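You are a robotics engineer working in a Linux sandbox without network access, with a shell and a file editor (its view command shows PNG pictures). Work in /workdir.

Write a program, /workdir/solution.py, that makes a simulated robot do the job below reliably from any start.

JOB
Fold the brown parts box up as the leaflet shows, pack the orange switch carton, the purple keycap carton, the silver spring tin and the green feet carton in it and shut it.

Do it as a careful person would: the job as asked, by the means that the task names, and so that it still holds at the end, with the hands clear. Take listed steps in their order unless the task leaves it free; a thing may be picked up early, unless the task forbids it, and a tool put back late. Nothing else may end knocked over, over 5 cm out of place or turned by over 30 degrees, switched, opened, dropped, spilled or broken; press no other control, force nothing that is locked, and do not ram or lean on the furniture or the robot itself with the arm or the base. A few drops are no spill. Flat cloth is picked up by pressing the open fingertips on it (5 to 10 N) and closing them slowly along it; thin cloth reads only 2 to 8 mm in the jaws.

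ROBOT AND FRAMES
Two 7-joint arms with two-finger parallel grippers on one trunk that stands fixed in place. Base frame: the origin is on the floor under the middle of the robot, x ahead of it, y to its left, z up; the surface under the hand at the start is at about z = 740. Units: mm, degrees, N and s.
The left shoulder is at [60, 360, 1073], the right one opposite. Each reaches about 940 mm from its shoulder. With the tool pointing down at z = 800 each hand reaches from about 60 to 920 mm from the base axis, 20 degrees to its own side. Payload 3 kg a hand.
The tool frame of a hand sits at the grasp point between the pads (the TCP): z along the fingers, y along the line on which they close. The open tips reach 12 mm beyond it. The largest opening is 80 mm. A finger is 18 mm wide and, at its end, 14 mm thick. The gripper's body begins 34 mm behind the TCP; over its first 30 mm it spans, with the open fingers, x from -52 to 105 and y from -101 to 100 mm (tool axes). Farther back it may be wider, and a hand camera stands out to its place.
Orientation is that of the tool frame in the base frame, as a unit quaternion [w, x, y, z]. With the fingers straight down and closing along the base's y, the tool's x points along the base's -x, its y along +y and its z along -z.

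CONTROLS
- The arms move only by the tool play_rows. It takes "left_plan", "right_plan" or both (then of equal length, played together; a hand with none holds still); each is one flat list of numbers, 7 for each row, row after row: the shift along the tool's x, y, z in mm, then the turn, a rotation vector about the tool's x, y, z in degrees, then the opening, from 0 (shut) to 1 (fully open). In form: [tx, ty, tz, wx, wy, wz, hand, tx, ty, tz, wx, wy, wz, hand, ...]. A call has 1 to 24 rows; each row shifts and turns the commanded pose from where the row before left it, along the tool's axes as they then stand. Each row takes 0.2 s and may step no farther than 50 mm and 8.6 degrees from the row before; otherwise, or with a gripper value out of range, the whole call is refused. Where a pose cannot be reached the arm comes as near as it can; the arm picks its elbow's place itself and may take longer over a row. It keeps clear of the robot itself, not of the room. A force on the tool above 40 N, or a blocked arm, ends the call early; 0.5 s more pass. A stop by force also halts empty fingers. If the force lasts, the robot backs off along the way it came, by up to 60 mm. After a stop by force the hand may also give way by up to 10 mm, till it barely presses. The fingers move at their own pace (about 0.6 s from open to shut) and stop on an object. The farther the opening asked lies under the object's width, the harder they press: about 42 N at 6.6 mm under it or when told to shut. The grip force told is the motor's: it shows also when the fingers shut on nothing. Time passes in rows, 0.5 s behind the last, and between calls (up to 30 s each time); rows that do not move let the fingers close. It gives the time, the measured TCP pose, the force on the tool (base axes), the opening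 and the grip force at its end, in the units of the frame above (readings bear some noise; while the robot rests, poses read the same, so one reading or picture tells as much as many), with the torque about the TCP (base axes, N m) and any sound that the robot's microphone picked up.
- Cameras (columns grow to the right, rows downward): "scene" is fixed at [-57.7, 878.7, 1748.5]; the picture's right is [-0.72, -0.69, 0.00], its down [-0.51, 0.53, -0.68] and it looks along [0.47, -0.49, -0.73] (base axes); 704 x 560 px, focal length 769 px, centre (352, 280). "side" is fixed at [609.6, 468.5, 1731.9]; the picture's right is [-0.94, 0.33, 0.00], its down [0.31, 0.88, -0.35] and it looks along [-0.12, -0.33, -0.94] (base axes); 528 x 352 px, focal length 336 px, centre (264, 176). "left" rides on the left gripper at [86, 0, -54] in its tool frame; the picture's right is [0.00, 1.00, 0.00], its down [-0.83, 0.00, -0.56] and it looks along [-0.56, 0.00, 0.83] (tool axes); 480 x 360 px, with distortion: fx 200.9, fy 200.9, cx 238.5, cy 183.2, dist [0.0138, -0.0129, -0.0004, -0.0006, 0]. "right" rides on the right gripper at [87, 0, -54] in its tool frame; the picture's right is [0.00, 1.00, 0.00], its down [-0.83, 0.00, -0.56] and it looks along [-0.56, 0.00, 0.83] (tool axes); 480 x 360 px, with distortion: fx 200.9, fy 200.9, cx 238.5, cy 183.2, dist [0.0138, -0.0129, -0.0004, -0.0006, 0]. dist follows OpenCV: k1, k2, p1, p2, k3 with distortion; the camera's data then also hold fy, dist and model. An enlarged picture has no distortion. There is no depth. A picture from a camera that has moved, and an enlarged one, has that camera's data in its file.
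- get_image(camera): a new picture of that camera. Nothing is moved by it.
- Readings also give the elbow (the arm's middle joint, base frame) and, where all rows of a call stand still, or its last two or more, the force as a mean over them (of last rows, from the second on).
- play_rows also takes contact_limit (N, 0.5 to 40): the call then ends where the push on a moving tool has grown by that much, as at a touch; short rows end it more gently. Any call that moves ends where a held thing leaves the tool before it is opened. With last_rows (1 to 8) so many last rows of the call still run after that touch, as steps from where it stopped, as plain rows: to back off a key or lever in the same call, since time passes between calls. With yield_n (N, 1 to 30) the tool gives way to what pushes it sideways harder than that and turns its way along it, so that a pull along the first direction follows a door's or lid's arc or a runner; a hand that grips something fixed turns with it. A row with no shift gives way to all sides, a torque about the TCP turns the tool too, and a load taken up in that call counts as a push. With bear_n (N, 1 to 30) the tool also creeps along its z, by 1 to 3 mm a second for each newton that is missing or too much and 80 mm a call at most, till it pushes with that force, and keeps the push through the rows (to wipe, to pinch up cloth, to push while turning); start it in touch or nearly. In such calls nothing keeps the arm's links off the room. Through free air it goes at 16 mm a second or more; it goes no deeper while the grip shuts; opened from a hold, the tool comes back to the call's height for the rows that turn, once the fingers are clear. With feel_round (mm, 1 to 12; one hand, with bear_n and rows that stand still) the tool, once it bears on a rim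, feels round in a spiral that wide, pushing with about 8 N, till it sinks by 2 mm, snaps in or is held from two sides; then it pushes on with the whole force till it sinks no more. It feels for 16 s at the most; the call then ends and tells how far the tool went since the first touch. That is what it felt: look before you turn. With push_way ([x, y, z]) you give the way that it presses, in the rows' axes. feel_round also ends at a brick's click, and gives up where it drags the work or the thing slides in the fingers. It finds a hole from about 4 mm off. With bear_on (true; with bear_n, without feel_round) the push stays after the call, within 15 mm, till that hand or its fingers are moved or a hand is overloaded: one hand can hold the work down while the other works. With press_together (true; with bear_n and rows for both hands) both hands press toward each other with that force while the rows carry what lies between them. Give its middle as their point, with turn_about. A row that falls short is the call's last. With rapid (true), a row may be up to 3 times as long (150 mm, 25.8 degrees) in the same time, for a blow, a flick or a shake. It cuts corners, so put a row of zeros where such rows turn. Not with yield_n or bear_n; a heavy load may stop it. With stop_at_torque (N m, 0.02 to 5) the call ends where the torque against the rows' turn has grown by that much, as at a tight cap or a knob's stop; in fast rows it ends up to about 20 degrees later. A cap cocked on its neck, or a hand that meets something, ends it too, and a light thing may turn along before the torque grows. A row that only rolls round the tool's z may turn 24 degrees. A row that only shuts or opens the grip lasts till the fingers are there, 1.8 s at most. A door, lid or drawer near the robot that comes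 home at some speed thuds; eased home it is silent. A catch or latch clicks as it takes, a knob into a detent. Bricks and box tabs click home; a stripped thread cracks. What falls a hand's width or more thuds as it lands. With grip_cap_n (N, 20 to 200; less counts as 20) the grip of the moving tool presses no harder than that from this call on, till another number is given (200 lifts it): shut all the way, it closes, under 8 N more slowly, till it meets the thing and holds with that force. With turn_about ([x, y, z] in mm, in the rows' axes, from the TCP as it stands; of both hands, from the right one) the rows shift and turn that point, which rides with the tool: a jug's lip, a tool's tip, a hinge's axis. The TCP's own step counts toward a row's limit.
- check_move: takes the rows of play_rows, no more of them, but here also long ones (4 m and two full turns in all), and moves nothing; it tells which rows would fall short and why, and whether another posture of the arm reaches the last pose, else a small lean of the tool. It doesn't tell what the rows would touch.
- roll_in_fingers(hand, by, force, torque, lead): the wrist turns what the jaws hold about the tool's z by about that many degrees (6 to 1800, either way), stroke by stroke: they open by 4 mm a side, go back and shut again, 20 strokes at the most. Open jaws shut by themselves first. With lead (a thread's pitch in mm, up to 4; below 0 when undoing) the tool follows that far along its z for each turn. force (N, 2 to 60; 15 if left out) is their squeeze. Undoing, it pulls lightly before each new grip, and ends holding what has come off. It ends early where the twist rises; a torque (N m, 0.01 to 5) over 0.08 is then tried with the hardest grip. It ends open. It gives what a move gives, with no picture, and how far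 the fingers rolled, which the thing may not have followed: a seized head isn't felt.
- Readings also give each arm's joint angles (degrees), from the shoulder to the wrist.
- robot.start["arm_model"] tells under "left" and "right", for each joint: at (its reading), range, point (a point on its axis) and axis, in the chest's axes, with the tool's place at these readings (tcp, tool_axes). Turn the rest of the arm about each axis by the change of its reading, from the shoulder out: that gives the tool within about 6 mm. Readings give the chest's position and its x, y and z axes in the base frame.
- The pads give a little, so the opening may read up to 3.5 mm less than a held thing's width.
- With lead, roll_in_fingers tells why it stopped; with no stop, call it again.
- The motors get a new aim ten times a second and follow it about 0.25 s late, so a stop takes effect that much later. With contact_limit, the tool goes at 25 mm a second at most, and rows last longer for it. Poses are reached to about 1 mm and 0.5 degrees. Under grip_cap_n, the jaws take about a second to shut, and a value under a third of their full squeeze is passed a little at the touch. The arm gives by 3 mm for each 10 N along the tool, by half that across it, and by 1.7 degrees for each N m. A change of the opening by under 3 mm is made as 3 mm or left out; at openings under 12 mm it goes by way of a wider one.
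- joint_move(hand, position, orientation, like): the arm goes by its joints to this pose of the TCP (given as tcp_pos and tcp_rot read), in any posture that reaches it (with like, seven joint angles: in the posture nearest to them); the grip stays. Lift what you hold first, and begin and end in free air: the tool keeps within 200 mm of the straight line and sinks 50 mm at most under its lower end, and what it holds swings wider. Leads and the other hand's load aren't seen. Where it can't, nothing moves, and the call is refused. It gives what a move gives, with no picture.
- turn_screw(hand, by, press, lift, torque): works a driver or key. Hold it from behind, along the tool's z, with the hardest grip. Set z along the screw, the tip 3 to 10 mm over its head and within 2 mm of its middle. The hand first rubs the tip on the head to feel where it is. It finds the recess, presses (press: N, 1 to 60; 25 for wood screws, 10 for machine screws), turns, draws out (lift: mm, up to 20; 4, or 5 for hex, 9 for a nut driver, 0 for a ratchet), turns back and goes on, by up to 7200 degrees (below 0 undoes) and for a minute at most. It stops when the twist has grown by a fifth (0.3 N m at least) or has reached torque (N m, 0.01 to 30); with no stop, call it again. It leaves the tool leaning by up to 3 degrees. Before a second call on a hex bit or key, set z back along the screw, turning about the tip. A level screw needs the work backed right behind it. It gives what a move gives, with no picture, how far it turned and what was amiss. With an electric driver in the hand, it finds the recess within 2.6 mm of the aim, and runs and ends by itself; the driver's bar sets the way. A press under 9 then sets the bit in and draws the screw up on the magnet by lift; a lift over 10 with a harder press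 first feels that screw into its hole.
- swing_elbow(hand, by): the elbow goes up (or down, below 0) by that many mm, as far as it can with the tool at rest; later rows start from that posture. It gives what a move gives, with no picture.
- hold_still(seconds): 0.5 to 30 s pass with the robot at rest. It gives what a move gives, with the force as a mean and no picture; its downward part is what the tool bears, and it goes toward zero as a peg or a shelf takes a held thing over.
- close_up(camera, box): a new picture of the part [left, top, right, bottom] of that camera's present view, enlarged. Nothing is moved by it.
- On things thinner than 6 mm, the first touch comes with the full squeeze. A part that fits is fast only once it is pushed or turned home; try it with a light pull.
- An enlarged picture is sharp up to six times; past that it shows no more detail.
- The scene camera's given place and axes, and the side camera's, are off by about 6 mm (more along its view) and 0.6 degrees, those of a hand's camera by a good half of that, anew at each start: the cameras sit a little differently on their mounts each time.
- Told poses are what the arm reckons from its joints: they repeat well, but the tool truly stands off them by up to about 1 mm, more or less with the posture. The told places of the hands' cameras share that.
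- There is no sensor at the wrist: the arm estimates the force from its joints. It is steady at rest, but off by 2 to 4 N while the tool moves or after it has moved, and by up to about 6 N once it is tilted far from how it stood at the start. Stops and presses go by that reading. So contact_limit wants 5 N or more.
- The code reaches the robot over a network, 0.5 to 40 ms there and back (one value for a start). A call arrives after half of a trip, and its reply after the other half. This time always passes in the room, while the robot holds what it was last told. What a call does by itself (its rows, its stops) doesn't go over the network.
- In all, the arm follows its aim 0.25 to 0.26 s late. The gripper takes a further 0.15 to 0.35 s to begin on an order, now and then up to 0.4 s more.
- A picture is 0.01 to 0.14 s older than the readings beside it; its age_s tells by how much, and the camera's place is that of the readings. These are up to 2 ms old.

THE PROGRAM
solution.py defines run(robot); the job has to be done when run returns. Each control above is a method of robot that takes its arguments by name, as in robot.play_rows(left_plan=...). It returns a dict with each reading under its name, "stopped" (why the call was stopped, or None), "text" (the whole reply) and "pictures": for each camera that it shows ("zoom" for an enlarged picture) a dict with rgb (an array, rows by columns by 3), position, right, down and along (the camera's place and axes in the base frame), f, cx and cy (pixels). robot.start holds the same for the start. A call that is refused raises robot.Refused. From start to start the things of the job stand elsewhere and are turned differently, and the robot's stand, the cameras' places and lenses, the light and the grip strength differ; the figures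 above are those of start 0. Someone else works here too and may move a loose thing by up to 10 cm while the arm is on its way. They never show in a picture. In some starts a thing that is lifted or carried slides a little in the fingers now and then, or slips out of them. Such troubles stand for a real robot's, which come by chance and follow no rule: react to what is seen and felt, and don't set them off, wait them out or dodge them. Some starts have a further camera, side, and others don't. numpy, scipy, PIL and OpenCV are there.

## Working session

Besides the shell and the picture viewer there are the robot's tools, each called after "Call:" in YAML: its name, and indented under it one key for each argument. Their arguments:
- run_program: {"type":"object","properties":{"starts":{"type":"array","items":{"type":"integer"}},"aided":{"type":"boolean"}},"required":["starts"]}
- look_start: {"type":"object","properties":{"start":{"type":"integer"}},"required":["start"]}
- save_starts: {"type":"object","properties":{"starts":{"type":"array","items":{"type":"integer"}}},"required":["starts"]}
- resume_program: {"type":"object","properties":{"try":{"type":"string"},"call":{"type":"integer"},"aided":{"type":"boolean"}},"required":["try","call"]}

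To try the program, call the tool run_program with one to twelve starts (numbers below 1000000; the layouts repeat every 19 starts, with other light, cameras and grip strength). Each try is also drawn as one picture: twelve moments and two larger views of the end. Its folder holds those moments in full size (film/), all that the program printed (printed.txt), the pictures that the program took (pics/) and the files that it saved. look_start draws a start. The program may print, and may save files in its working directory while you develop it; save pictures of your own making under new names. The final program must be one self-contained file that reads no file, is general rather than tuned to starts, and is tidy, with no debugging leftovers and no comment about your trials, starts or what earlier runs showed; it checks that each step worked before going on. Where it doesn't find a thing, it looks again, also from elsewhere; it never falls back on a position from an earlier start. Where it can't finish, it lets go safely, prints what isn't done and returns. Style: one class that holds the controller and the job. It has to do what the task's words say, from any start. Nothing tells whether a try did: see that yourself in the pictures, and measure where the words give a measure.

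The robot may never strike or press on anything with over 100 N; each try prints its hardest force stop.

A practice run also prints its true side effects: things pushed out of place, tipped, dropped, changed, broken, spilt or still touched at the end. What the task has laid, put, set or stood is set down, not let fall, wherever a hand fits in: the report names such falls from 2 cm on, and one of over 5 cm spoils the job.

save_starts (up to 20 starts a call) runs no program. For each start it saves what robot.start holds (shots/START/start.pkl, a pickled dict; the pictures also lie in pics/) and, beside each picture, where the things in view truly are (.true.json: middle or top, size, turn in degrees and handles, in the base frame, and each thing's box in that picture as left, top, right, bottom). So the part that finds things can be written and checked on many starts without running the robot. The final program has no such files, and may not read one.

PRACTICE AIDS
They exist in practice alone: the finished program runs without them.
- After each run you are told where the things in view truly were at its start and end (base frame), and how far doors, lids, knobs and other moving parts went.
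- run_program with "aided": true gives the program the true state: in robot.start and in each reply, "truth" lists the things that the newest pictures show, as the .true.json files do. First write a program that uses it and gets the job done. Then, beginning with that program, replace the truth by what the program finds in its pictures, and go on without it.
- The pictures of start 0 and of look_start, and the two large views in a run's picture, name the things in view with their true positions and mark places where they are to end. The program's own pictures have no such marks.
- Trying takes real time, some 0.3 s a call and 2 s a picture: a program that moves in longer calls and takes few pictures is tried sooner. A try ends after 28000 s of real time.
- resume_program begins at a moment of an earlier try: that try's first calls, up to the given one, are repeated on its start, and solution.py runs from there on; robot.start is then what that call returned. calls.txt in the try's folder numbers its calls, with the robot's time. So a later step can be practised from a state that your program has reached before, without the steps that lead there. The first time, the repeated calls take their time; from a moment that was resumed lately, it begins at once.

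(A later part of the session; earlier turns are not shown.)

```bash
cd /workdir; cat src/g_shut.py; wc -l src/*.py; cat tmp/body.py; cat r.sh; cat m.sh
```

```text
    # ---------------------------------------------------------------- shutting

    def behind_lid(self, back, lid, along=55, lean=55, depth=3, opening=OPEN):
        """The pose in which the fingertips push on the outside of the lid, so far along it."""
        R, normal = tool(270, 90, lean), vec(0, *circle(back + lid - 90))
        clear = CARD / 2 - depth + max(0, 17.5 * R[:, 0] @ normal)
        return tip(self.on_lid(back, lid, along) - 22 * X + clear * normal, R, opening, x=8.75)

    def before_flap(self, lid, flap, off=1.5):
        """The pose in which the edge of a pad touches the outside of the flap, with the back wall up."""
        angle = 89.5 + lid + flap
        y, z = self.on_lid(89.5, lid)[1:] + 33 * circle(angle) + off * circle(angle - 90)
        return self.flap_finger(y, max(z, 62))

    @staticmethod
    def flap_finger(y, z):
        return pad((52, y, z), tool(0, 270, 30), 56, 270)

    def raise_lid(self):
        """Hold the front wall down and push back wall and lid over from behind, till the flap hangs over the box."""
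        def on_wall(z, y=-61):
            return tip((97, y, z), tool(270, 270, 45), OPEN, x=8.75)

        def check_hold():
            if self.lag('right')[2] < 1.5:
                raise Setback('the finger is off the front wall')

        stations = np.array([(0, 0, 92, 45), (30, 10, 92, 50), (55, 14, 92, 55), (78, 16, 80, 55),
                             (88, 24, 62, 55), (89, 40, 55, 55), (89, 52, 55, 55)])
        back, lid = self.angle['back wall'], self.angle['lid']
        way = [[np.interp(total, stations[:, :2].sum(1), column) for column in stations.T]
               for total in np.arange(141, min(back + lid, 135), -5)[::-1]]
        entry = self.behind_lid(back, lid, *way[0][2:], depth=-8, opening=32)
        entry = shifted(entry, Z * max(0, 24 - entry[0][2]))
        self.approach('right', on_wall(62), 130)
        self.move('right', [on_wall(62), on_wall(54)], 20)
        self.move('right', [on_wall(44.5)], 1.5)
        check_hold()
        self.hover('left', shifted(entry, 80 * Y), 200)
        self.angle.update({'back wall': 89.5, 'lid': 90, 'lid flap': 90})
        self.move('left', [shifted(entry, 80 * Y)])
        self.move('left', [entry], 10)
        self.move('left', [self.behind_lid(*station, depth=2, opening=32) for station in way], 12)
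        check_hold()
        self.move('right', [on_wall(56), on_wall(58, -105), on_wall(100, -140)], 10)

    def shut(self):
        """Bring the lid down while a finger steers the flap in behind the front wall."""
        self.bring(self.across)
        self.raise_lid()
        self.move('right', [self.flap_finger(-150, 140)])
        self.move('left', [self.behind_lid(89.5, lid) for lid in (56, 60)], 6)
        self.move('right', [self.before_flap(61.5, 60, off) for off in (25, 6)], 15)
        self.move('right', [self.before_flap(61.5, flap) for flap in range(60, 121, 5)], 4)
        way = np.linspace(0, 1, 7)[1:]
        self.play({'right': [self.to_base(self.before_flap(61.5 + 9 * t, 120 - 3 * t)) for t in way],
                   'left': [self.to_base(self.behind_lid(89.5, 60 + 9 * t)) for t in way]}, 6)
        self.move('left', [self.behind_lid(89.5, lid, lean=lean) for lid, lean in ((72, 53), (74, 51))], 4)
        self.move('right', [self.flap_finger(*spot) for spot in ((-48, 62), (-62, 68), (-90, 110), (-160, 140))], 8)
        for lid, lean in ((80, 42), (84, 38), (88, 35), (90, 35)):
            self.move('left', [self.behind_lid(89.5, lid, lean=lean)], 4)
            if self.lag('left')[2] > 9:
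                raise Setback('the flap did not go in')
        self.wait(8)
        self.nudge('left', 20 * Z, step=2)
        self.rise('left', 130)

    # ---------------------------------------------------------------- the job

    def is_shut(self):
        return self.angle['back wall'] > 80 and self.angle['back wall'] + self.angle['lid'] > 174

    def steps(self):
        def checked(what, done, work, tries):
            return what, lambda: self.achieve(what, done, work, tries)

        return [('find the blank', self.survey), ('fold the walls', self.fold_walls),
                ('fold the lid', self.fold_lid),
                *(checked(f'pack the {name}', partial(self.is_packed, name), partial(self.pack, name), 10)
                  for name in PARTS),
                checked('shut the lid', self.is_shut, self.shut, 5)]

    def do_job(self):
        steps = self.steps()
        for k, (_, step) in enumerate(steps):
            try:
                step()
            except (Setback, Impasse, ValueError, cv2.error) as why:
                self.let_go()
                print(f'Stopped: {why}. Not done: {", ".join(what for what, _ in steps[k:])}.')
                return
        print('The box is folded, packed and shut.')


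def run(robot):
    BoxPacker(robot).do_job()
  186 src/a_head.py
  184 src/b_motion.py
  300 src/c_vision.py
  153 src/d_watch.py
  436 src/e_fold.py
  154 src/f_pack.py
   97 src/g_shut.py
 1510 total
def shot(n):
    T = {x['name'].replace('brown parts box ', ''): x for c in ('scene', 'left', 'right') for x in d.robot.get_image(camera=c).get('truth', [])}
    b = T.get('brown parts box', {})
    print('PEEK', n, d.to_box((vec(*b['centre']), np.eye(3), 0))[0][:2], b.get('yaw'), b.get('tilt'), *[f"{short(n)}={T[n]['now']:.1f}" for n in ('back wall', 'lid', 'lid flap') if n in T], d.force('left'), d.force('right'))
mv = d.move
def move(hand, poses, *a, **k):
    if sys._getframe(1).f_code.co_name != 'shut': return mv(hand, poses, *a, **k)
    for i in range(0, len(poses), 3):
        mv(hand, poses[i:i + 3], *a, **k); shot((sys._getframe(1).f_code.co_name, hand[0], i))
        if sys._getframe(1).f_code.co_name == 'shut':
            vs = [d.photograph(h) for h in HANDS]
d.move = move; d.untouched = False
with suppress(Setback): d.shut()
#!/bin/bash
# r.sh run call|vN "body" -> dev build resuming with saved state (body is indented here)
cat src/*.py dev/wrap.py > solution.py; printf 'STATE = "%s"\ndef run(robot):\n    d=start(robot, STATE)\n%s\n' "$(python3 st.py $1 $2)" "$(echo "$3" | sed 's/^/    /')" >> solution.py; python3 -m py_compile solution.py
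#!/bin/bash
# m.sh "python body of run()"  -> dev build
cat src/*.py dev/wrap.py > solution.py; printf 'def run(robot):\n    %s\n' "$1" >> solution.py; python3 -m py_compile solution.py
```

```bash
cd /workdir; cat src/a_head.py src/b_motion.py
```

```text
"""Fold the brown parts box, pack the four parts in it and shut it.

The hand cameras find the box by fitting a jointed model of the blank to its outline. The same fit
tells after each step how far each panel stands, so a step is repeated until it is seen to be done.

Box frame: origin on the table under the middle of the floor, X along the long wall, Y toward the lid.
A pose is (TCP position, tool axes as columns, opening in mm). Lengths are in mm, angles in degrees.
"""
import itertools
from collections import namedtuple
from contextlib import suppress
from functools import partial

import cv2
import numpy as np
from scipy.ndimage import binary_dilation, binary_opening, distance_transform_edt, gaussian_filter
from scipy.optimize import minimize
from scipy.spatial.transform import Rotation

X, Y, Z = np.eye(3)
HANDS = {'left': 1, 'right': -1}
TABLE = 740.0
CARD = 3.0
OPEN = 80.0
TIP = 12.0  # the fingertips, beyond the TCP
WRIST = 207.0  # the wrist, behind the TCP
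FOREARM = 310.0  # the point behind the TCP that the arm's swing follows


def vec(*values):
    return np.array(values, float)


def other(hand):
    return 'right' if hand == 'left' else 'left'


def circle(angle):
    return vec(np.cos(np.radians(angle)), np.sin(np.radians(angle)))


def heading(azimuth):
    return vec(*circle(azimuth), 0)


def wrap(angle, middle=0):
    return (angle - middle + 180) % 360 + middle - 180


def rot(axis, angle=1.0):
    return cv2.Rodrigues(np.radians(angle) * np.asarray(axis, float))[0]


def rotvec(R):
    return np.degrees(Rotation.from_matrix(R).as_rotvec())


def tool(camera, toward=0, lean=0):
    """Fingers down, the camera at the azimuth `camera`, the body leaning to the azimuth `toward`."""
    return rot(heading(toward + 90), lean) @ rot(Z, camera) @ np.diag([1.0, -1, -1])


def tip(point, R, opening, x=0.0, y=0.0):
    """The pose that puts the spot (x, y) of the fingertips' plane at `point`."""
    return np.asarray(point, float) - R @ vec(x, y, TIP), R, opening


def pad(point, R, opening, finger):
    """The pose that puts the pad's end of the finger at the azimuth `finger` at `point`."""
    return tip(point, R, opening, y=np.sign(R[:, 1] @ heading(finger)) * opening / 2)


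def against(point, normal, R):
    """The pose in which the shut fingertips touch the card at `point` from the side `normal`."""
    corners = np.array([(x, y, 0) for x in (-8.5, 8.5) for y in (-13, 13)]) @ R.T
    return tip(point + normal * (CARD / 2 - 0.4 - (corners @ normal).min()), R, 0)


def shifted(pose, by, opening=None):
    return pose[0] + by, pose[1], pose[2] if opening is None else opening


def row(start, end):
    """The row of a plan that leads from one pose to the next."""
    (p, R, _), (q, S, opening) = start, end
    return [float(v) for v in (*(q - p) @ R, *rotvec(R.T @ S), opening / OPEN)]


def prism(outline, bottom, top):
    return np.array([(x, y, z) for z in (bottom, top) for x, y in outline], float)


def block(xs, ys, zs):
    return np.array(list(itertools.product(xs, ys, zs)), float)


def blank():
    """For each panel: its parent, a point of its crease, the azimuth it points to, its corners."""
    def strip(x0, y0, x1, y1):
        return [(-x0, y0), (x0, y0), (x1, y1), (-x1, y1)]

    panels = {
        'floor': (None, (0, 0), 0, strip(96.5, -61.5, 96.5, 61.5)),
        'front wall': ('floor', (0, -61.5), 270, strip(96.5, -61.5, 96.5, -110.8)),
        'wall top': ('front wall', (0, -110.8), 270, strip(93, -110.8, 93, -117.5)),
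        'inner wall': ('wall top', (0, -117.5), 270, strip(93.3, -117.5, 91, -163)),
        'back wall': ('floor', (0, 61.5), 90, strip(96.5, 61.5, 96.5, 110.5)),
        'lid': ('back wall', (0, 110.5), 90, strip(92, 110.5, 92, 223.5)),
        'lid flap': ('lid', (0, 223.5), 90, strip(87.6, 223.5, 76, 264.2))}
    for side, s in (('left', -1), ('right', 1)):
        half = {
            'side': ('floor', (96.5, 0), 90 - 90 * s, [(96.5, -58), (145.4, -58), (145.4, 58), (96.5, 58)]),
            'tab': ('inner wall', (53, -163), 270, [(36, -163), (70, -163), (69, -165.8), (37, -165.8)]),
            'front ear': (f'{side} side', (121, -58), 270,
                          [(98.5, -58), (143.7, -58), (143.7, -97.5), (133.5, -116.8), (98.5, -116.8)]),
            'back ear': (f'{side} side', (121, 58), 90,
                         [(98.5, 58), (143.7, 58), (143.7, 95), (133.8, 114), (98.5, 114)]),
            'lid wing': ('lid', (92, 167), 90 - 90 * s,
                         [(92, 115.8), (106.5, 123), (119, 137), (133, 161), (133, 201.2), (92, 217.2)])}
        for name, (parent, (x, y), azimuth, outline) in half.items():
            panels[f'{side} {name}'] = parent, (s * x, y), azimuth, [(s * x, y) for x, y in outline]
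    return {name: (parent, vec(*crease, CARD / 2), azimuth, prism(outline, 0, CARD))
            for name, (parent, crease, azimuth, outline) in panels.items()}


def gripper(opening):
    """The blocks that enclose a hand, in its tool frame."""
    fingers = [block((-x, x), (s * opening / 2, s * (opening / 2 + y)), z)
               for s in (-1, 1) for x, y, z in ((9, 14, (-6, TIP)), (11, 26, (-34, -6)))]
    return fingers + [block((-21, 21), (-101, 101), (-112, -34))]


PANELS = blank()
CREASES = [name for name in PANELS if name != 'floor' and 'tab' not in name]
LOCKED = {'front wall': 89.5, 'wall top': 80, 'inner wall': 99, 'left side': 89, 'right side': 89,
          'left front ear': 89.5, 'right front ear': 89.5}

# size: along the tool's x, between the fingers, height; hues: the colour's range; place and turn: in the box
Part = namedtuple('Part', 'size hues place turn')
PARTS = {'orange switch carton': Part((76, 38, 20), (-15, 42), (0, 25), 180),
         'purple keycap carton': Part((40, 62, 19), (248, 300), (0, -21), 270),
         'silver spring tin': Part((42, 42, 18), None, (63.5, -2), 0),
         'green feet carton': Part((36, 44, 18), (70, 170), (-63, 0), 180)}


def body(name, middle, R):
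    """The corners of a part, those of its top last."""
    (length, width, height), hues, *_ = PARTS[name]
    if hues:
        outline = list(itertools.product((-length / 2, length / 2), (-width / 2, width / 2)))
    else:
        outline = [width / 2 * circle(azimuth) for azimuth in range(0, 360, 20)]
    return prism(outline, -height / 2, height / 2) @ R.T + middle


def top_face(name, x, y, yaw, level=TABLE + CARD):
    """The corners of the top of a part that lies flat, which is well lit wherever it lies."""
    return np.split(body(name, vec(x, y, level + PARTS[name].size[2] / 2), rot(Z, yaw)), 2)[1]


class Role(namedtuple('Role', 'name worker camera slant y')):
    """How a side or a wing is raised: by which hand, turned which way, the other hand's slant, and at which Y."""

    @property
    def crease(self):
        return vec(PANELS[self.name][1][0], self.y, 0)

    @property
    def sign(self):
        return np.sign(self.crease[0])

    @property
    def outward(self):
        return PANELS[self.name][2]

    @property
    def length(self):
        return 49.2 if 'side' in self.name else 40.7


class Setback(Exception):
    """A step did not go as planned and may be tried again."""


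class Impasse(Exception):
    """The job cannot be finished."""


class BoxPacker:
    def __init__(self, robot):
        self.robot = robot
        self.readings = dict(robot.start)
        self.aim = {hand: self.measured(hand) for hand in HANDS}
        self.clicks = 0
        self.mount = {hand: np.zeros(6) for hand in HANDS}
        self.white = {}
        self.edge, self.leaflet = 200, 925
        self.tray = self.tray_middle = None
        self.tried = []
        self.untouched = True
        self.box = None
        self.angle = dict.fromkeys(CREASES, 0.0)
        self.locked = ()
        self.packed = set()
        self.seen = {}
        self.missed = []

    # ---------------------------------------------------------------- moving

    def call(self, control, **arguments):
        try:
            reply = getattr(self.robot, control)(**arguments)
        except self.robot.Refused as why:
            raise Setback(f'{control} was refused: {why}') from None
        self.readings.update(reply)
        self.clicks += str(reply.get('heard')).count('click')
        return reply

    def wait(self, seconds):
        self.call('hold_still', seconds=seconds)

    def measured(self, hand):
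        w, *xyz = self.readings[f'{hand}_tcp_rot']
        return (vec(*self.readings[f'{hand}_tcp_pos']), Rotation.from_quat([*xyz, w]).as_matrix(),
                float(np.clip(self.readings[f'{hand}_gripper_width'], 0, OPEN)))

    def width(self, hand):
        return self.measured(hand)[2]

    def lag(self, hand):
        """How far the hand stands off its aim, in box axes: the arm gives to what pushes it."""
        return rot(Z, -self.box[2]) @ (self.measured(hand)[0] - self.aim[hand][0])

    def force(self, hand):
        return rot(Z, -self.box[2]) @ vec(*self.readings[f'{hand}_wrist_force'])

    def resync(self, hand):
        self.aim[hand] = *self.measured(hand)[:2], self.aim[hand][2]

    def at(self, point, box=None):
        x, y, yaw = self.box if box is None else box
        return vec(x, y, TABLE) + np.asarray(point, float) @ rot(Z, yaw).T

    def to_base(self, pose, box=None):
        return self.at(pose[0], box), rot(Z, (self.box if box is None else box)[2]) @ pose[1], pose[2]

    def to_box(self, pose):
        back = rot(Z, -self.box[2])
        return back @ (pose[0] - self.at((0, 0, 0))), back @ pose[1], pose[2]

    def play(self, ways, step=45.0, may_lose=False, may_touch=False, **options):
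        """Take each hand through its base-frame poses, in rows of at most `step`."""
        stations = {}
        for hand, way in ways.items():
            stations[hand] = []
            for (p, R, _), (q, S, opening) in zip([self.aim[hand], *way], way):
                turn = rotvec(R.T @ S)
                n = int(max(np.linalg.norm(q - p) / step, np.linalg.norm(turn) / 8.3, 1e-3) + 0.9999)
                stations[hand] += [(p + (q - p) * k / n, R @ rot(turn, k / n), opening) for k in range(1, n + 1)]
        total = max(map(len, stations.values()))
        done = 0
        while done < total:
            plans = {}
            for hand, way in stations.items():
                plans[f'{hand}_plan'] = plan = []
                for k in range(done, min(done + 24, total)):
                    station = way[min(k, len(way) - 1)]
                    plan += row(self.aim[hand], station)
                    self.aim[hand] = station
            reply = self.call('play_rows', **plans, **options)
            notes = [f'{key} {reply[key]}' for key in reply if 'out of reach' in key or 'leant on' in key]
            trouble = reply['stopped'] or ', '.join(notes)
            if not trouble:
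                done += 24
                continue
            for hand in ways:
                self.resync(hand)
            if may_touch and 'as much as was asked' in trouble:
                return
            if not (may_lose and 'left the tool' in trouble):
                raise Setback(trouble)
            done += next(int(word) for word in trouble.split() if word.isdigit())

    def move(self, hand, poses, step=45.0, **options):
        """Take one hand through box-frame poses."""
        self.play({hand: [self.to_base(pose) for pose in poses]}, step, **options)

    def nudge(self, hand, by=(0, 0, 0), opening=None, step=45.0, **options):
        self.play({hand: [shifted(self.aim[hand], vec(*by), opening)]}, step, **options)

    @staticmethod
    def bearing(hand, point):
        """The distance and the azimuth of a point from the hand's shoulder."""
        x, y = point[0] - 60, point[1] - 360 * HANDS[hand]
        return np.hypot(x, y), np.degrees(np.arctan2(y, x))

    def wrist(self, hand, pose):
        """A base-frame pose as the camera's azimuth, the lean and the wrist's roll from its mid-range."""
        point, R, _ = pose
        axis = np.cross(-Z, R[:, 2])
        lean = axis / max(np.linalg.norm(axis), 1e-9) * np.degrees(np.arccos(np.clip(-R[2, 2], -1, 1)))
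        x, y, _ = rot(-lean) @ R[:, 0]
        middle = self.bearing(hand, point - FOREARM * R[:, 2])[1] + 180 - 45 * HANDS[hand]
        azimuth = wrap(np.degrees(np.arctan2(y, x)), middle)
        return azimuth, lean, azimuth - middle

    def route(self, hand, here, pose, height):
        """Poses that rise to `height` and cross over to above a base-frame pose, rolling the way the wrist can."""
        a, b = (vec(*p[:2], max(p[2], TABLE + height)) for p in (here[0], pose[0]))
        (azimuth0, lean0, _), (azimuth1, lean1, _) = self.wrist(hand, here), self.wrist(hand, pose)
        turn = abs(azimuth1 - azimuth0) + np.linalg.norm(lean1 - lean0)
        rows = int(max(np.linalg.norm(b - a) / 44, turn / 8)) + 1
        way = [(a, here[1], here[2])] if a[2] > here[0][2] + 1 else []
        for t in np.linspace(0, 1, rows + 1)[1:]:
            R = rot(lean0 + (lean1 - lean0) * t) @ tool(azimuth0 + (azimuth1 - azimuth0) * t)
            way.append((a + (b - a) * t, R, pose[2]))
        return way

    def travel(self, goals, height=88):
        """Take hands that stand in free air over base-frame poses."""
        for hand in goals:
            if np.linalg.norm(self.measured(hand)[0] - self.aim[hand][0]) > 2.5:
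                self.resync(hand)
        self.play({hand: self.route(hand, self.aim[hand], pose, height) for hand, pose in goals.items()})

    def can_play(self, moves):
        """Whether the robot could take its hands, one at a time, through these (hand, box-frame pose)."""
        here = dict(self.aim)
        plans = {hand: [] for hand in HANDS}
        for hand, pose in moves:
            way = self.route(hand, here[hand], self.to_base(pose), 0)
            for station in [way[len(way) // 2]] * (len(way) > 8) + way[-1:]:
                plans[hand] += row(here[hand], station)
                plans[other(hand)] += row(here[other(hand)], here[other(hand)])
                here[hand] = station
        reply = self.call('check_move', left_plan=plans['left'], right_plan=plans['right'])
        return not any('fall short' in key for key in reply)

    def hover(self, hand, pose, height=88):
        """Go over a box-frame pose."""
        self.travel({hand: self.to_base(pose)}, height)

    def rise(self, hand, height=88):
        self.nudge(hand, Z * max(0, TABLE + height - self.aim[hand][0][2]))

    def take_posture(self, hand, pose, joints):
        """Take the arm to a base-frame pose in free air, in the posture nearest to these joint angles."""
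        point, R, _ = pose
        *xyz, w = Rotation.from_matrix(R).as_quat().tolist()
        reply = self.call('joint_move', hand=hand, position=point.tolist(), orientation=[w, *xyz], like=joints.tolist())
        self.aim[hand] = point, R, self.aim[hand][2]
        if reply['stopped']:
            self.resync(hand)
            raise Setback(reply['stopped'])

    def settle(self, hand, pose):
        """Take the arm to a base-frame pose in its plain posture, with the elbow up."""
        side = HANDS[hand]
        swing = -side * self.bearing(hand, pose[0] - FOREARM * pose[1][:, 2])[1]
        self.take_posture(hand, pose, vec(swing, 10, 0, 115, 0, 60, side * self.wrist(hand, pose)[2] - 45))

    def settle_arms(self):
        for hand in HANDS:
            self.settle(hand, self.aim[hand])

    def spread_elbows(self, swing):
        """Swing both elbows out, which keeps the wrists apart where the hands work side by side."""
        for hand in HANDS:
            joints = vec(*self.readings[f'{hand}_joint angles'])
            self.take_posture(hand, self.aim[hand], joints + (swing - joints[2]) * vec(-1, 0, 1, 0, 0, 0, 0))
```

```bash
cd /workdir; cat src/c_vision.py src/d_watch.py
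```

```text
    # ---------------------------------------------------------------- seeing

    def photograph(self, hand):
        """A picture without distortion, with the parts that the robot hides marked."""
        picture = self.call('get_image', camera=hand)['pictures'][hand]
        K = np.array([[picture['f'], 0, picture['cx']], [0, picture.get('fy', picture['f']), picture['cy']], [0, 0, 1]])
        rgb = np.asarray(picture['rgb'], np.float32)
        maps = cv2.initUndistortRectifyMap(K, np.asarray(picture.get('dist', np.zeros(5)), float), None, K,
                                           rgb.shape[1::-1], cv2.CV_32FC1)
        view = {'hand': hand, 'K': K, 'eye': vec(*picture['position']),
                'axes': np.array([picture[key] for key in ('right', 'down', 'along')], float),
                'rgb': cv2.remap(rgb, *maps, cv2.INTER_LINEAR, borderMode=cv2.BORDER_REPLICATE)}
        robot = []
        for which in HANDS:
            point, R, opening = self.measured(which)
            parts = gripper(opening)
            if which != hand:
                parts += [block((-55, 110), (-20, 20), (-90, -42)), block((-70, 70), (-70, 90), (-360, -108))]
            robot += [part @ R.T + point for part in parts]
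        view['hidden'] = cv2.dilate(self.silhouette(view, robot), np.ones((9, 9), np.uint8)) > 0
        if hand not in self.white:
            self.white[hand] = self.table_colour(view)
        return self.classify(view)

    def classify(self, view):
        """Add three maps: 'plain' is 1 on the table and 0 on card in any shade, 'card' marks the brown pixels,
        'cover' those where no outline can be made out."""
        red, green, blue = np.moveaxis(view['rgb'] / self.white[view['hand']], -1, 0)
        view['plain'] = ((blue - 0.62 * red) / 0.38).astype(np.float32)
        red, green, blue = (cv2.GaussianBlur(c, (0, 0), 0.8) for c in (red, green, blue))
        warmth = (red - blue) / (red + green + blue + 0.05)
        shadow = np.interp(red, (0.35, 0.65), (0.14, 0.085))  # the card's glow warms the shadows on the table
        view['card'] = (warmth > shadow) & (warmth < 0.33) & (green < red) & (green > blue) & (red > 0.12)
        view['cover'] = view['hidden'] | (np.maximum(red, blue) < 0.4) & ~view['card']
        return view

    def table_colour(self, view):
        spots = block(np.arange(400, 760, 6), np.arange(-350, 560, 6), [TABLE])
        rgb = self.sample(view, view['rgb'], spots)[self.visible(view, spots)]
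        warmth = (rgb[:, 0] - rgb[:, 2]) / (rgb.sum(1) + 1)
        grey = (warmth > -0.08) & (warmth < 0.1) & (rgb.min(1) > 60)
        if grey.sum() < 100:
            raise Setback('the table is not in view')
        return np.median(rgb[grey & (warmth <= np.percentile(warmth[grey], 70))], 0)

    def to_camera(self, view, points, mount=None):
        mount = self.mount[view['hand']] if mount is None else mount
        return ((points - view['eye']) @ view['axes'].T - mount[:3]) @ rot(mount[3:])

    def project(self, view, points, mount=None):
        local = self.to_camera(view, points, mount)
        return (local / np.maximum(local[..., 2:], 1e-3)) @ view['K'][:2].T

    @staticmethod
    def lookup(image, pixels, outside=0):
        """An image's values at pixel coordinates of any shape."""
        flat = np.clip(pixels, -9999, 9999).astype(np.float32).reshape(-1, 2)
        rows = np.resize(flat, (len(flat) // 1000 + 1, 1000, 2))
        values = cv2.remap(image.astype(np.float32), rows, None, cv2.INTER_LINEAR, borderValue=outside)
        return values.reshape(-1, *image.shape[2:])[:len(flat)].reshape(pixels.shape[:-1] + image.shape[2:])

    def sample(self, view, image, points):
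        return self.lookup(image, self.project(view, points))

    def visible(self, view, points):
        return self.sample(view, ~view['hidden'], points) > 0.99

    def rim(self, view, solid):
        """The corners of a convex solid's outline in a view, as weights of the solid's own corners."""
        depth = self.to_camera(view, solid)[:, 2] - 15
        own = np.eye(len(solid))
        weights = [*own[depth > 0], *((depth[i] * own[j] - depth[j] * own[i]) / (depth[i] - depth[j])
                                      for i in np.flatnonzero(depth > 0) for j in np.flatnonzero(depth <= 0))]
        if len(weights) < 3:
            return own[:0]
        weights = np.array(weights)
        pixels = self.project(view, weights @ solid).astype(np.float32)
        return weights[cv2.convexHull(pixels, returnPoints=False).ravel()]

    def silhouette(self, view, solids):
        mask = np.zeros(view['rgb'].shape[:2], np.uint8)
        for solid in solids:
            corners = self.rim(view, solid) @ solid
            if len(corners) > 2:
                cv2.fillPoly(mask, [np.round(8 * self.project(view, corners)).astype(np.int32)], 1, shift=3)
        return mask

    def outline(self, view, solids, cover):
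        """Spots along the visible outline of solids, as weights of all their corners, and its normals."""
        starts = np.cumsum([0, *map(len, solids)])
        spots, normals = [np.zeros((0, starts[-1]))], [np.zeros((0, 2))]
        for solid, start in zip(solids, starts):
            rim = self.rim(view, solid)
            pixels = self.project(view, rim @ solid)
            for i in range(len(rim)):
                count = round(np.linalg.norm((rim[i] - rim[i - 1]) @ solid) / 4)
                du, dv = pixels[i] - pixels[i - 1]
                if count and np.hypot(du, dv) > 1:
                    t = (np.arange(count)[:, None] + 0.5) / count
                    spots.append(np.zeros((count, starts[-1])))
                    spots[-1][:, start:start + len(solid)] = rim[i - 1] + (rim[i] - rim[i - 1]) * t
                    normals.append(np.tile(vec(dv, -du) / np.hypot(du, dv), (count, 1)))
        spots, normals = np.vstack(spots), np.vstack(normals)
        across = self.project(view, spots @ np.vstack(solids))[:, None] + normals[:, None] * vec(-3, 2, 4)[:, None]
        free = (self.lookup(self.silhouette(view, solids), across[:, 1:]) < 0.3).all(1)
        free &= (self.lookup(cover, across, outside=1) < 0.01).all(1)
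        return spots[free], normals[free]

    def edges(self, image, pixels, normals, reach):
        """How far along each normal the image steps up from about 0 toward 1; NaN where it does not."""
        offsets = np.arange(-reach - 2.5, reach + 2.6, 0.5)
        line = self.lookup(image, pixels[:, None] + normals[:, None] * offsets[:, None], outside=np.nan)
        inside, outside, slope = line[:, :-10], line[:, 10:], line[:, 7:-3] - line[:, 3:-7]
        offsets = offsets[5:-5]
        good = (outside - inside > 0.3) & (inside < 0.45 * outside)
        merit = np.where(good, np.nan_to_num(slope) * (1 - 0.3 * (offsets / reach) ** 2), 0)
        near = np.abs(offsets - offsets[merit.argmax(1), None]) < 1.1
        weight = np.where(near, np.maximum(np.nan_to_num(slope), 0) ** 3, 0)
        return np.where(merit.max(1) > 0.12, weight @ offsets / (weight.sum(1) + 1e-9), np.nan)

    def fit(self, views, shape, start, spread, image='plain', reaches=(9, 5, 3, 3), mounts=False):
        """Adjust the values of shape(values), a list of convex solids, till its outline lies on the edges.

        With `mounts` the last twelve values are the errors of the two cameras' mounts.
        Gives the values and, for each view, how many outline spots were found and how many looked for.
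        """
        def mount(values, view):
            return values[-12:].reshape(2, 6)[list(HANDS).index(view['hand'])] if mounts else None

        start, spread = np.array(start, float), np.array(spread, float)
        values = start.copy()
        for reach in reaches:
            solids = shape(values)
            trials = [(trial, np.vstack(shape(trial))) for trial in values + 0.05 * np.eye(len(values))]
            slopes, misses, tally = [np.zeros((0, len(values)))], [[]], []
            for view in views:
                spots, normals = self.outline(view, solids, view['cover'])
                pixels = self.project(view, spots @ np.vstack(solids))
                miss = self.edges(view[image], pixels, normals, reach)
                found = np.isfinite(miss)
                moves = [((self.project(view, spots[found] @ corners, mount(trial, view)) - pixels[found])
                          * normals[found]).sum(1) / 0.05 for trial, corners in trials]
                slopes.append(np.array(moves).T)
                misses.append(miss[found])
                tally.append(((np.abs(miss[found]) < 1.5).sum(), len(miss)))
            slope, miss, change = np.vstack(slopes), np.concatenate(misses), np.zeros(len(values))
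            for scale in (reach / 2, reach / 4, reach / 6):
                weight = 0.4 / (1 + ((miss - slope @ change) / scale) ** 2)
                change = np.linalg.solve(slope.T * weight @ slope + np.diag(spread ** -2),
                                         slope.T @ (weight * miss) + (start - values) / spread ** 2)
            values += change
            if mounts:
                self.mount = dict(zip(HANDS, values[-12:].reshape(2, 6).copy()))
        return values, np.array(tally)

    def panels(self, box, angle):
        """The corners of all panels in the base frame."""
        placed = {'floor': (rot(Z, box[2]), vec(*box[:2], TABLE))}
        for name, (parent, crease, azimuth, _) in list(PANELS.items())[1:]:
            R, origin = placed[parent]
            fold = rot(heading(azimuth - 90), angle.get(name, 0))
            placed[name] = R @ fold, origin + R @ (crease - fold @ crease)
        return [PANELS[name][3] @ R.T + origin for name, (R, origin) in placed.items()]

    def fit_box(self, views, spread=(6, 6, 3), reaches=(9, 5, 3, 3)):
        """The box's place and the angles of its raised panels, with the tally of the fit."""
        raised = [name for name in CREASES if self.angle[name] > 0 and name not in self.locked]

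        def shape(values):
            return self.panels(values, {**self.angle, **dict(zip(raised, values[3:]))})

        values, tally = self.fit(views, shape, [*self.box, *(self.angle[name] for name in raised)],
                                 [*spread, *[4] * len(raised)], reaches=reaches)
        return values[:3], dict(zip(raised, np.maximum(values[3:], 0))), tally.sum(0)

    def mismatch(self, views, angle):
        """How many pixels tell against the box having these angles."""
        solids = self.panels(self.box, {**self.angle, **angle})
        return sum(((self.silhouette(view, solids) != view['card']) & ~view['hidden']).sum() for view in views)

    def search(self, views, masks, shape, near, level, cell, half, turns):
        """The place (x, y, yaw) where the shadows that shape(place) casts from the cameras cover the masks best."""
        xs, ys = np.arange(200, 950, cell), np.arange(-450, 750, cell)
        xs, ys = (np.pad(v, half, 'reflect', reflect_type='odd') for v in (xs, ys))
        spots = block(xs, ys, [level]).reshape(len(xs), len(ys), 3)
        on_table = (spots[..., 0] > self.edge + 15) & (spots[..., 0] < self.leaflet + 10)
        maps = [((2 * self.sample(view, mask, spots) - 1) * self.visible(view, spots) * on_table).astype(np.float32)
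                for view, mask in zip(views, masks)]
        best = -np.inf
        for yaw in turns:
            score = 0
            for view, seen in zip(views, maps):
                shadow = np.zeros((2 * half + 1, 2 * half + 1), np.uint8)
                for solid in shape((*near, yaw)):
                    rays = solid - view['eye']
                    cast = (view['eye'] + rays * (level - view['eye'][2]) / rays[:, 2:])[:, :2]
                    corners = np.round((cast - near)[:, ::-1] / cell + half).astype(np.int32)
                    cv2.fillPoly(shadow, [cv2.convexHull(corners)], 1)
                pattern = 2.0 * shadow - cv2.dilate(shadow, np.ones((half // 5 | 1,) * 2, np.uint8))
                score = score + cv2.matchTemplate(seen, pattern.astype(np.float32), cv2.TM_CCORR)
            i, j = np.unravel_index(score.argmax(), score.shape)
            if score[i, j] > best:
                best, place = score[i, j], vec(xs[i + half], ys[j + half], yaw)
        return place

    def search_box(self, views):
        return self.search(views, [view['card'] for view in views], lambda box: self.panels(box, self.angle),
                           vec(520, 200) if self.box is None else self.box[:2], TABLE, 5, 69, range(-180, 180, 3))

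    def coloured(self, view, name):
        """The pixels that have a part's colour; those of the tin are grey and do not blend into the table."""
        rgb = cv2.GaussianBlur(view['rgb'], (0, 0), 0.8)
        hue, saturation, _ = cv2.split(cv2.cvtColor(rgb / self.white[view['hand']], cv2.COLOR_RGB2HSV))
        if PARTS[name].hues:
            low, high = PARTS[name].hues
            brown = (hue > 26) & (hue < 50) & (rgb[..., 0] < 235)
            return (saturation > 0.13) & ((hue - low) % 360 < high - low) & ~brown
        span = view['K'][0, 0] * PARTS[name].size[0] / (view['eye'][2] - TABLE - 20)
        grey = saturation < 0.13
        shade = gaussian_filter(rgb[..., 1] * grey, 3) / (gaussian_filter(1.0 * grey, 3) + 1e-6)
        even = grey & ~binary_dilation(grey & (np.abs(rgb[..., 1] - shade) > 6))
        _, areas = cv2.connectedComponents(even.astype(np.uint8), connectivity=4)
        table = even & (np.bincount(areas.ravel())[areas] > 2 * span ** 2)
        return binary_opening(grey & ~table, iterations=2)

    def cover(self, view, point):
        """The pixels where the robot, or a panel that stands before a point, hides what lies there."""
        before = [panel for panel in self.panels(self.box, self.angle)
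                  if np.prod((np.array([view['eye'], point]) - panel[0]) @ (panel[len(panel) // 2] - panel[0])) < 0]
        return view['hidden'] | (self.silhouette(view, before) > 0)

    def set_off(self, view, solid):
        """Add the map 'ground', 0 for the colours inside a solid's outline and 1 for those round it; set 'cover'."""
        view['cover'] = self.cover(view, solid.mean(0))
        mask = self.silhouette(view, [solid])
        ring = cv2.dilate(mask, np.ones((25, 25))) - cv2.dilate(mask, np.ones((5, 5)))
        bins = tuple(np.moveaxis(view['rgb'].clip(0, 255).astype(int) // 8, -1, 0))
        shares = []
        for area in (cv2.erode(mask, np.ones((5, 5))), ring):
            counts = np.zeros((32, 32, 32))
            np.add.at(counts, bins, area * ~view['cover'])
            shares.append(gaussian_filter(counts, 1.0)[bins] / (counts.sum() + 1) + 1e-6)
        view['ground'] = (shares[1] / sum(shares)).astype(np.float32)
        return (mask > 0) & ~view['cover']

    def fit_part(self, views, name, place):
        """A part's (x, y, yaw, level) fitted from near `place`, or None if it is not seen there."""
        spread = [6, 6, 6 if PARTS[name].hues else 0.1, 2 if len(views) > 1 else 0.1]
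        for reaches in ((8, 5), (4, 3), (3, 3)):
            areas = [self.set_off(view, top_face(name, *place)) for view in views]
            place, tally = self.fit(views, lambda values: [top_face(name, *values)], place, spread, 'ground', reaches)
        found, sought = tally.sum(0)
        share = np.mean([self.coloured(view, name)[area].sum() / (area.sum() + 1) for view, area in zip(views, areas)])
        return place if found > 0.65 * sought + 3 and share > 0.2 else None

    def search_part(self, views, name, near):
        part = PARTS[name]
        masks = [self.coloured(view, name) for view in views]
        for _ in range(3):
            rough = self.search(views, masks, lambda place: [top_face(name, *place)], near,
                                TABLE + CARD + part.size[2], 2.5, 30, range(0, 180, 10) if part.hues else [0])
            place = self.fit_part(views, name, (*rough, TABLE + CARD))
            if place is not None:
                return place
            for view, mask in zip(views, masks):
                mask &= self.silhouette(view, [top_face(name, *rough)]) == 0
        return None

    def fit_upset(self, views, masks, name, near, stance, level):
        """How well a part that rests about like `stance` on `level` covers the masks, and how it then lies."""
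        corners = body(name, 0, stance)
        lit = slice(None) if PARTS[name].hues else corners[:, 2] > 8
        height = level + corners[:, 2].max()

        def pose(place, change=(0,) * 6):
            return vec(*place[:2], height) + change[:3], rot(change[3:], 2) @ rot(Z, place[2]) @ stance

        place = self.search(views, masks, lambda place: [body(name, *pose(place))[lit]], near, height, 2.5, 40,
                            range(0, 180, 15))
        votes = [(mask - 0.4) * ~self.cover(view, pose(place)[0]) for view, mask in zip(views, masks)]

        def cost(change):
            solid = body(name, *pose(place, change))
            agreement = sum(vote[self.silhouette(view, [solid[lit]]) > 0].sum() for view, vote in zip(views, votes))
            return 30 * abs(min(solid[:, 2]) - level) ** 0.7 + 2 * np.hypot(*change[3:5]) - agreement

        best = np.zeros(6)
        for step in (10, 6, 3):
            options = {'initial_simplex': best + step * np.eye(7, 6), 'maxfev': 200}
            best = minimize(cost, best, method='Nelder-Mead', options=options).x
        return -cost(best), pose(place, best)

    def search_upset(self, views, name, near):
        """The middle and the axes of a part that may stand, lean or lie on something, or None if it is not seen."""
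        masks = [self.coloured(view, name) for view in views]
        rests = [(np.eye(3), 0), (np.eye(3), 20), (rot(X, 90), 0), (rot(Y, 90), 0)]
        merit, pose = max((self.fit_upset(views, masks, name, near, stance, TABLE + CARD + up) for stance, up in rests),
                          key=lambda fit: fit[0])
        return pose if merit > (400 if PARTS[name].hues else 80) else None

    # ---------------------------------------------------------------- keeping track of the box

    def lookout(self, hand, middle=None, camera=90, toward=90, lean=15, offset=(0, 190)):
        """A pose high on the hand's own side from which its camera sees the box; given for the left hand."""
        side = HANDS[hand]
        x, y = np.clip(self.at((0, 45, 0))[:2] if middle is None else middle, (420, 60), (620, 330))
        return vec(x + offset[0], y + side * offset[1], TABLE + 230), tool(side * camera, side * toward, lean), OPEN

    def look(self, **how):
        self.travel({hand: self.lookout(hand, **how) for hand in HANDS}, 130)
        return [self.photograph(hand) for hand in HANDS]

    def aside(self, hand):
        return self.lookout(hand, (450, 220), offset=(0, 370))

    def stand_aside(self, hand):
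        self.travel({hand: self.aside(hand)}, 130)

    def survey(self):
        """Look for the flat blank from one place after another."""
        for middle in ((520, 200), (520, 200), (460, 60), (600, 330), (600, 60), (460, 330)):
            try:
                return self.measure_blank(middle)
            except Setback as why:
                print(f'looking for the blank: {why}')
                self.regroup()
        raise Impasse('the flat blank was not found')

    def measure_blank(self, middle):
        """Find the blank, and from it the errors of the cameras' mounts and the free part of the table."""
        self.mount = {hand: np.zeros(6) for hand in HANDS}
        self.box = self.search_box(self.look(middle=middle))
        self.settle_arms()
        views = (self.look() + self.look(camera=180, toward=60, lean=25, offset=(-30, 140))
                 + self.look(camera=0, toward=130, lean=30, offset=(20, 140)))
        values, tally = self.fit(views, lambda values: self.panels(values, self.angle),
                                 [*self.box, *np.zeros(12)], [20, 20, 5, *[4, 4, 4, 0.5, 0.5, 0.5] * 2],
                                 reaches=(14, 9, 6, 4, 3, 3), mounts=True)
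        if (tally[:, 0] <= 0.6 * tally[:, 1] + 20).any():
            raise Setback('its outline was not made out')
        self.box = values[:3]
        self.measure_table(views)
        self.travel({hand: self.lookout(hand) for hand in HANDS}, 130)
        self.settle_arms()

    def map_table(self, views):
        """The axes of a grid on the table, and which of its cells beside the box are seen, are taken, are blue."""
        xs, ys = np.arange(150, 1000, 5), np.arange(-400, 520, 5)
        spots = block(xs, ys, [TABLE]).reshape(len(xs), len(ys), 3)
        known, taken, blue = np.zeros((3, *spots.shape[:2]), bool)
        for view in views:
            rgb = self.sample(view, view['rgb'], spots) / self.white[view['hand']]
            warmth = (rgb[..., 0] - rgb[..., 2]) / (rgb.sum(-1) + 0.05)
            own = cv2.dilate(self.silhouette(view, self.panels(self.box, self.angle)), np.ones((9, 9), np.uint8))
            seen = self.visible(view, spots) & (self.sample(view, own, spots) == 0)
            known |= seen
            taken |= seen & ((np.abs(warmth) > 0.08) | (rgb.max(-1) < 0.35))
            blue |= seen & (warmth < -0.15) & (rgb[..., 2] > 0.2)
        return xs, ys, known, binary_opening(taken, np.ones((3, 3))), binary_opening(blue, np.ones((3, 3)))

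    def measure_table(self, views):
        """Where the table's front edge is, and how near the leaflet and the tray come."""
        xs, ys, _, taken, blue = self.map_table(views)
        across = (taken & ~blue)[:, (ys > 40) & (ys < 400)].T
        self.edge = np.percentile([xs[row & (xs < 480)].max(initial=150) for row in across], 75)
        self.leaflet = np.percentile([xs[row & (xs > self.edge + 400)].min(initial=1000) for row in across], 15) - 25
        i, j = np.nonzero(blue & (xs[:, None] > self.edge) & (xs[:, None] < self.leaflet) & (ys < 200))
        tray = np.column_stack([xs[i], ys[j]])
        self.tray = tray[:, 1].max(initial=-100)
        self.tray_middle = np.median(tray, 0) if len(tray) else vec(520, -170)

    def free_spot(self, views, near, on_tray):
        """A spot with bare table or tray all round it, handy for the right arm and not far from `near`."""
        xs, ys, known, taken, blue = self.map_table(views)
        x, y = np.meshgrid(xs, ys, indexing='ij')
        room = 5 * distance_transform_edt((blue if on_tray else known & ~taken) & (x > self.edge) & (x < self.leaflet))
        handy = (self.bearing('right', (x, y))[0] > 440) & (x < 700) & (y > -300) & (y < self.box[1])
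        best = np.argmax(40 * handy + np.minimum(room, 90) - 0.05 * np.hypot(x - near[0], y - near[1]))
        return vec(x.flat[best], y.flat[best], TABLE)

    def read_box(self, views, unsure):
        """Fit the box with the `unsure` angles as expected and as searched for.

        Gives the better fit: its merit, which is over 0 if it can be trusted, the box's place and its angles.
        """
        self.box = self.fit_box(views, (15, 15, 6), (16, 10, 6, 3))[0]
        expected = dict(self.angle)
        fits = [(*self.fit_box(views, reaches=(5, 3, 3)), expected, -20)]
        for name in unsure:
            self.angle[name] = min(range(0, 121, 5), key=lambda a: self.mismatch(views, {name: a})
                                   + abs(a - expected[name]))
        fits.append((*self.fit_box(views, reaches=(12, 7, 4, 3)), self.angle, 0))
        box, refined, (found, sought), angle, _ = max(fits, key=lambda fit: 2 * fit[2][0] - fit[2][1] + fit[4])
        return found - 0.7 * sought - 40, box, {**angle, **refined}

    def inspect(self, before):
        """Look at the box from both sides and update its place and its angles, which were `before` till a step."""
        loose = [name for name in CREASES if name not in self.locked]
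        worked = {name: before[name] for name in loose if self.angle[name] != before[name]}
        aimed, undone = dict(self.angle), {**self.angle, **worked}
        guesses = (aimed, worked), (aimed, worked), (undone, worked), (aimed, loose)
        for middle in (None, None, (520, 200), (460, 60), (600, 330), None):
            try:
                views, fits = self.look(middle=middle), []
                for angle, unsure in guesses:
                    self.angle = dict(angle)
                    if fits:
                        self.box = self.search_box(views)
                    fits.append(self.read_box(views, unsure))
                    merit, self.box, self.angle = max(fits, key=lambda fit: fit[0])
                    if merit > 0:
                        return self.settle_arms()
            except Setback as why:
                print(f'looking at the box: {why}')
                self.regroup()
        raise Impasse('the box was lost from sight')

    def approach(self, hand, pose, height=88):
        """Go over a box-frame pose and, before a step first touches the box, make sure that it has not moved."""
        self.hover(hand, pose, height)
        if self.untouched:
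            box, _, (found, sought) = self.fit_box([self.photograph(which) for which in HANDS], (2, 2, 0.7))
            if found < 0.4 * sought or np.linalg.norm(box - self.box) > 4.5:
                raise Setback('the box has moved')
            self.untouched = False

    def achieve(self, what, done, work, tries=4):
        """Repeat a step until the box is seen to be as `done` asks. The step notes the angles that it aims for."""
        for _ in range(tries):
            if done():
                return
            before, self.untouched = dict(self.angle), True
            try:
                work()
            except Setback as why:
                print(f'{what}: {why}')
                self.let_go()
            self.inspect(before)
        if not done():
            raise Impasse(f'could not {what}')

    def let_go(self):
        """Open the fingers where they are and lift both hands clear, the left one first."""
        for hand in HANDS:
            wide = min(OPEN, self.width(hand) + 14) if self.locked else OPEN
            for by, opening in ((0, wide), (15, None), (70, None)):
                try:
                    if self.aim[hand][0][2] < TABLE + 225 or not by:
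                        self.nudge(hand, by * Z, opening, step=10)
                except Setback as why:
                    print(f'while letting go: {why}')
            self.resync(hand)
```

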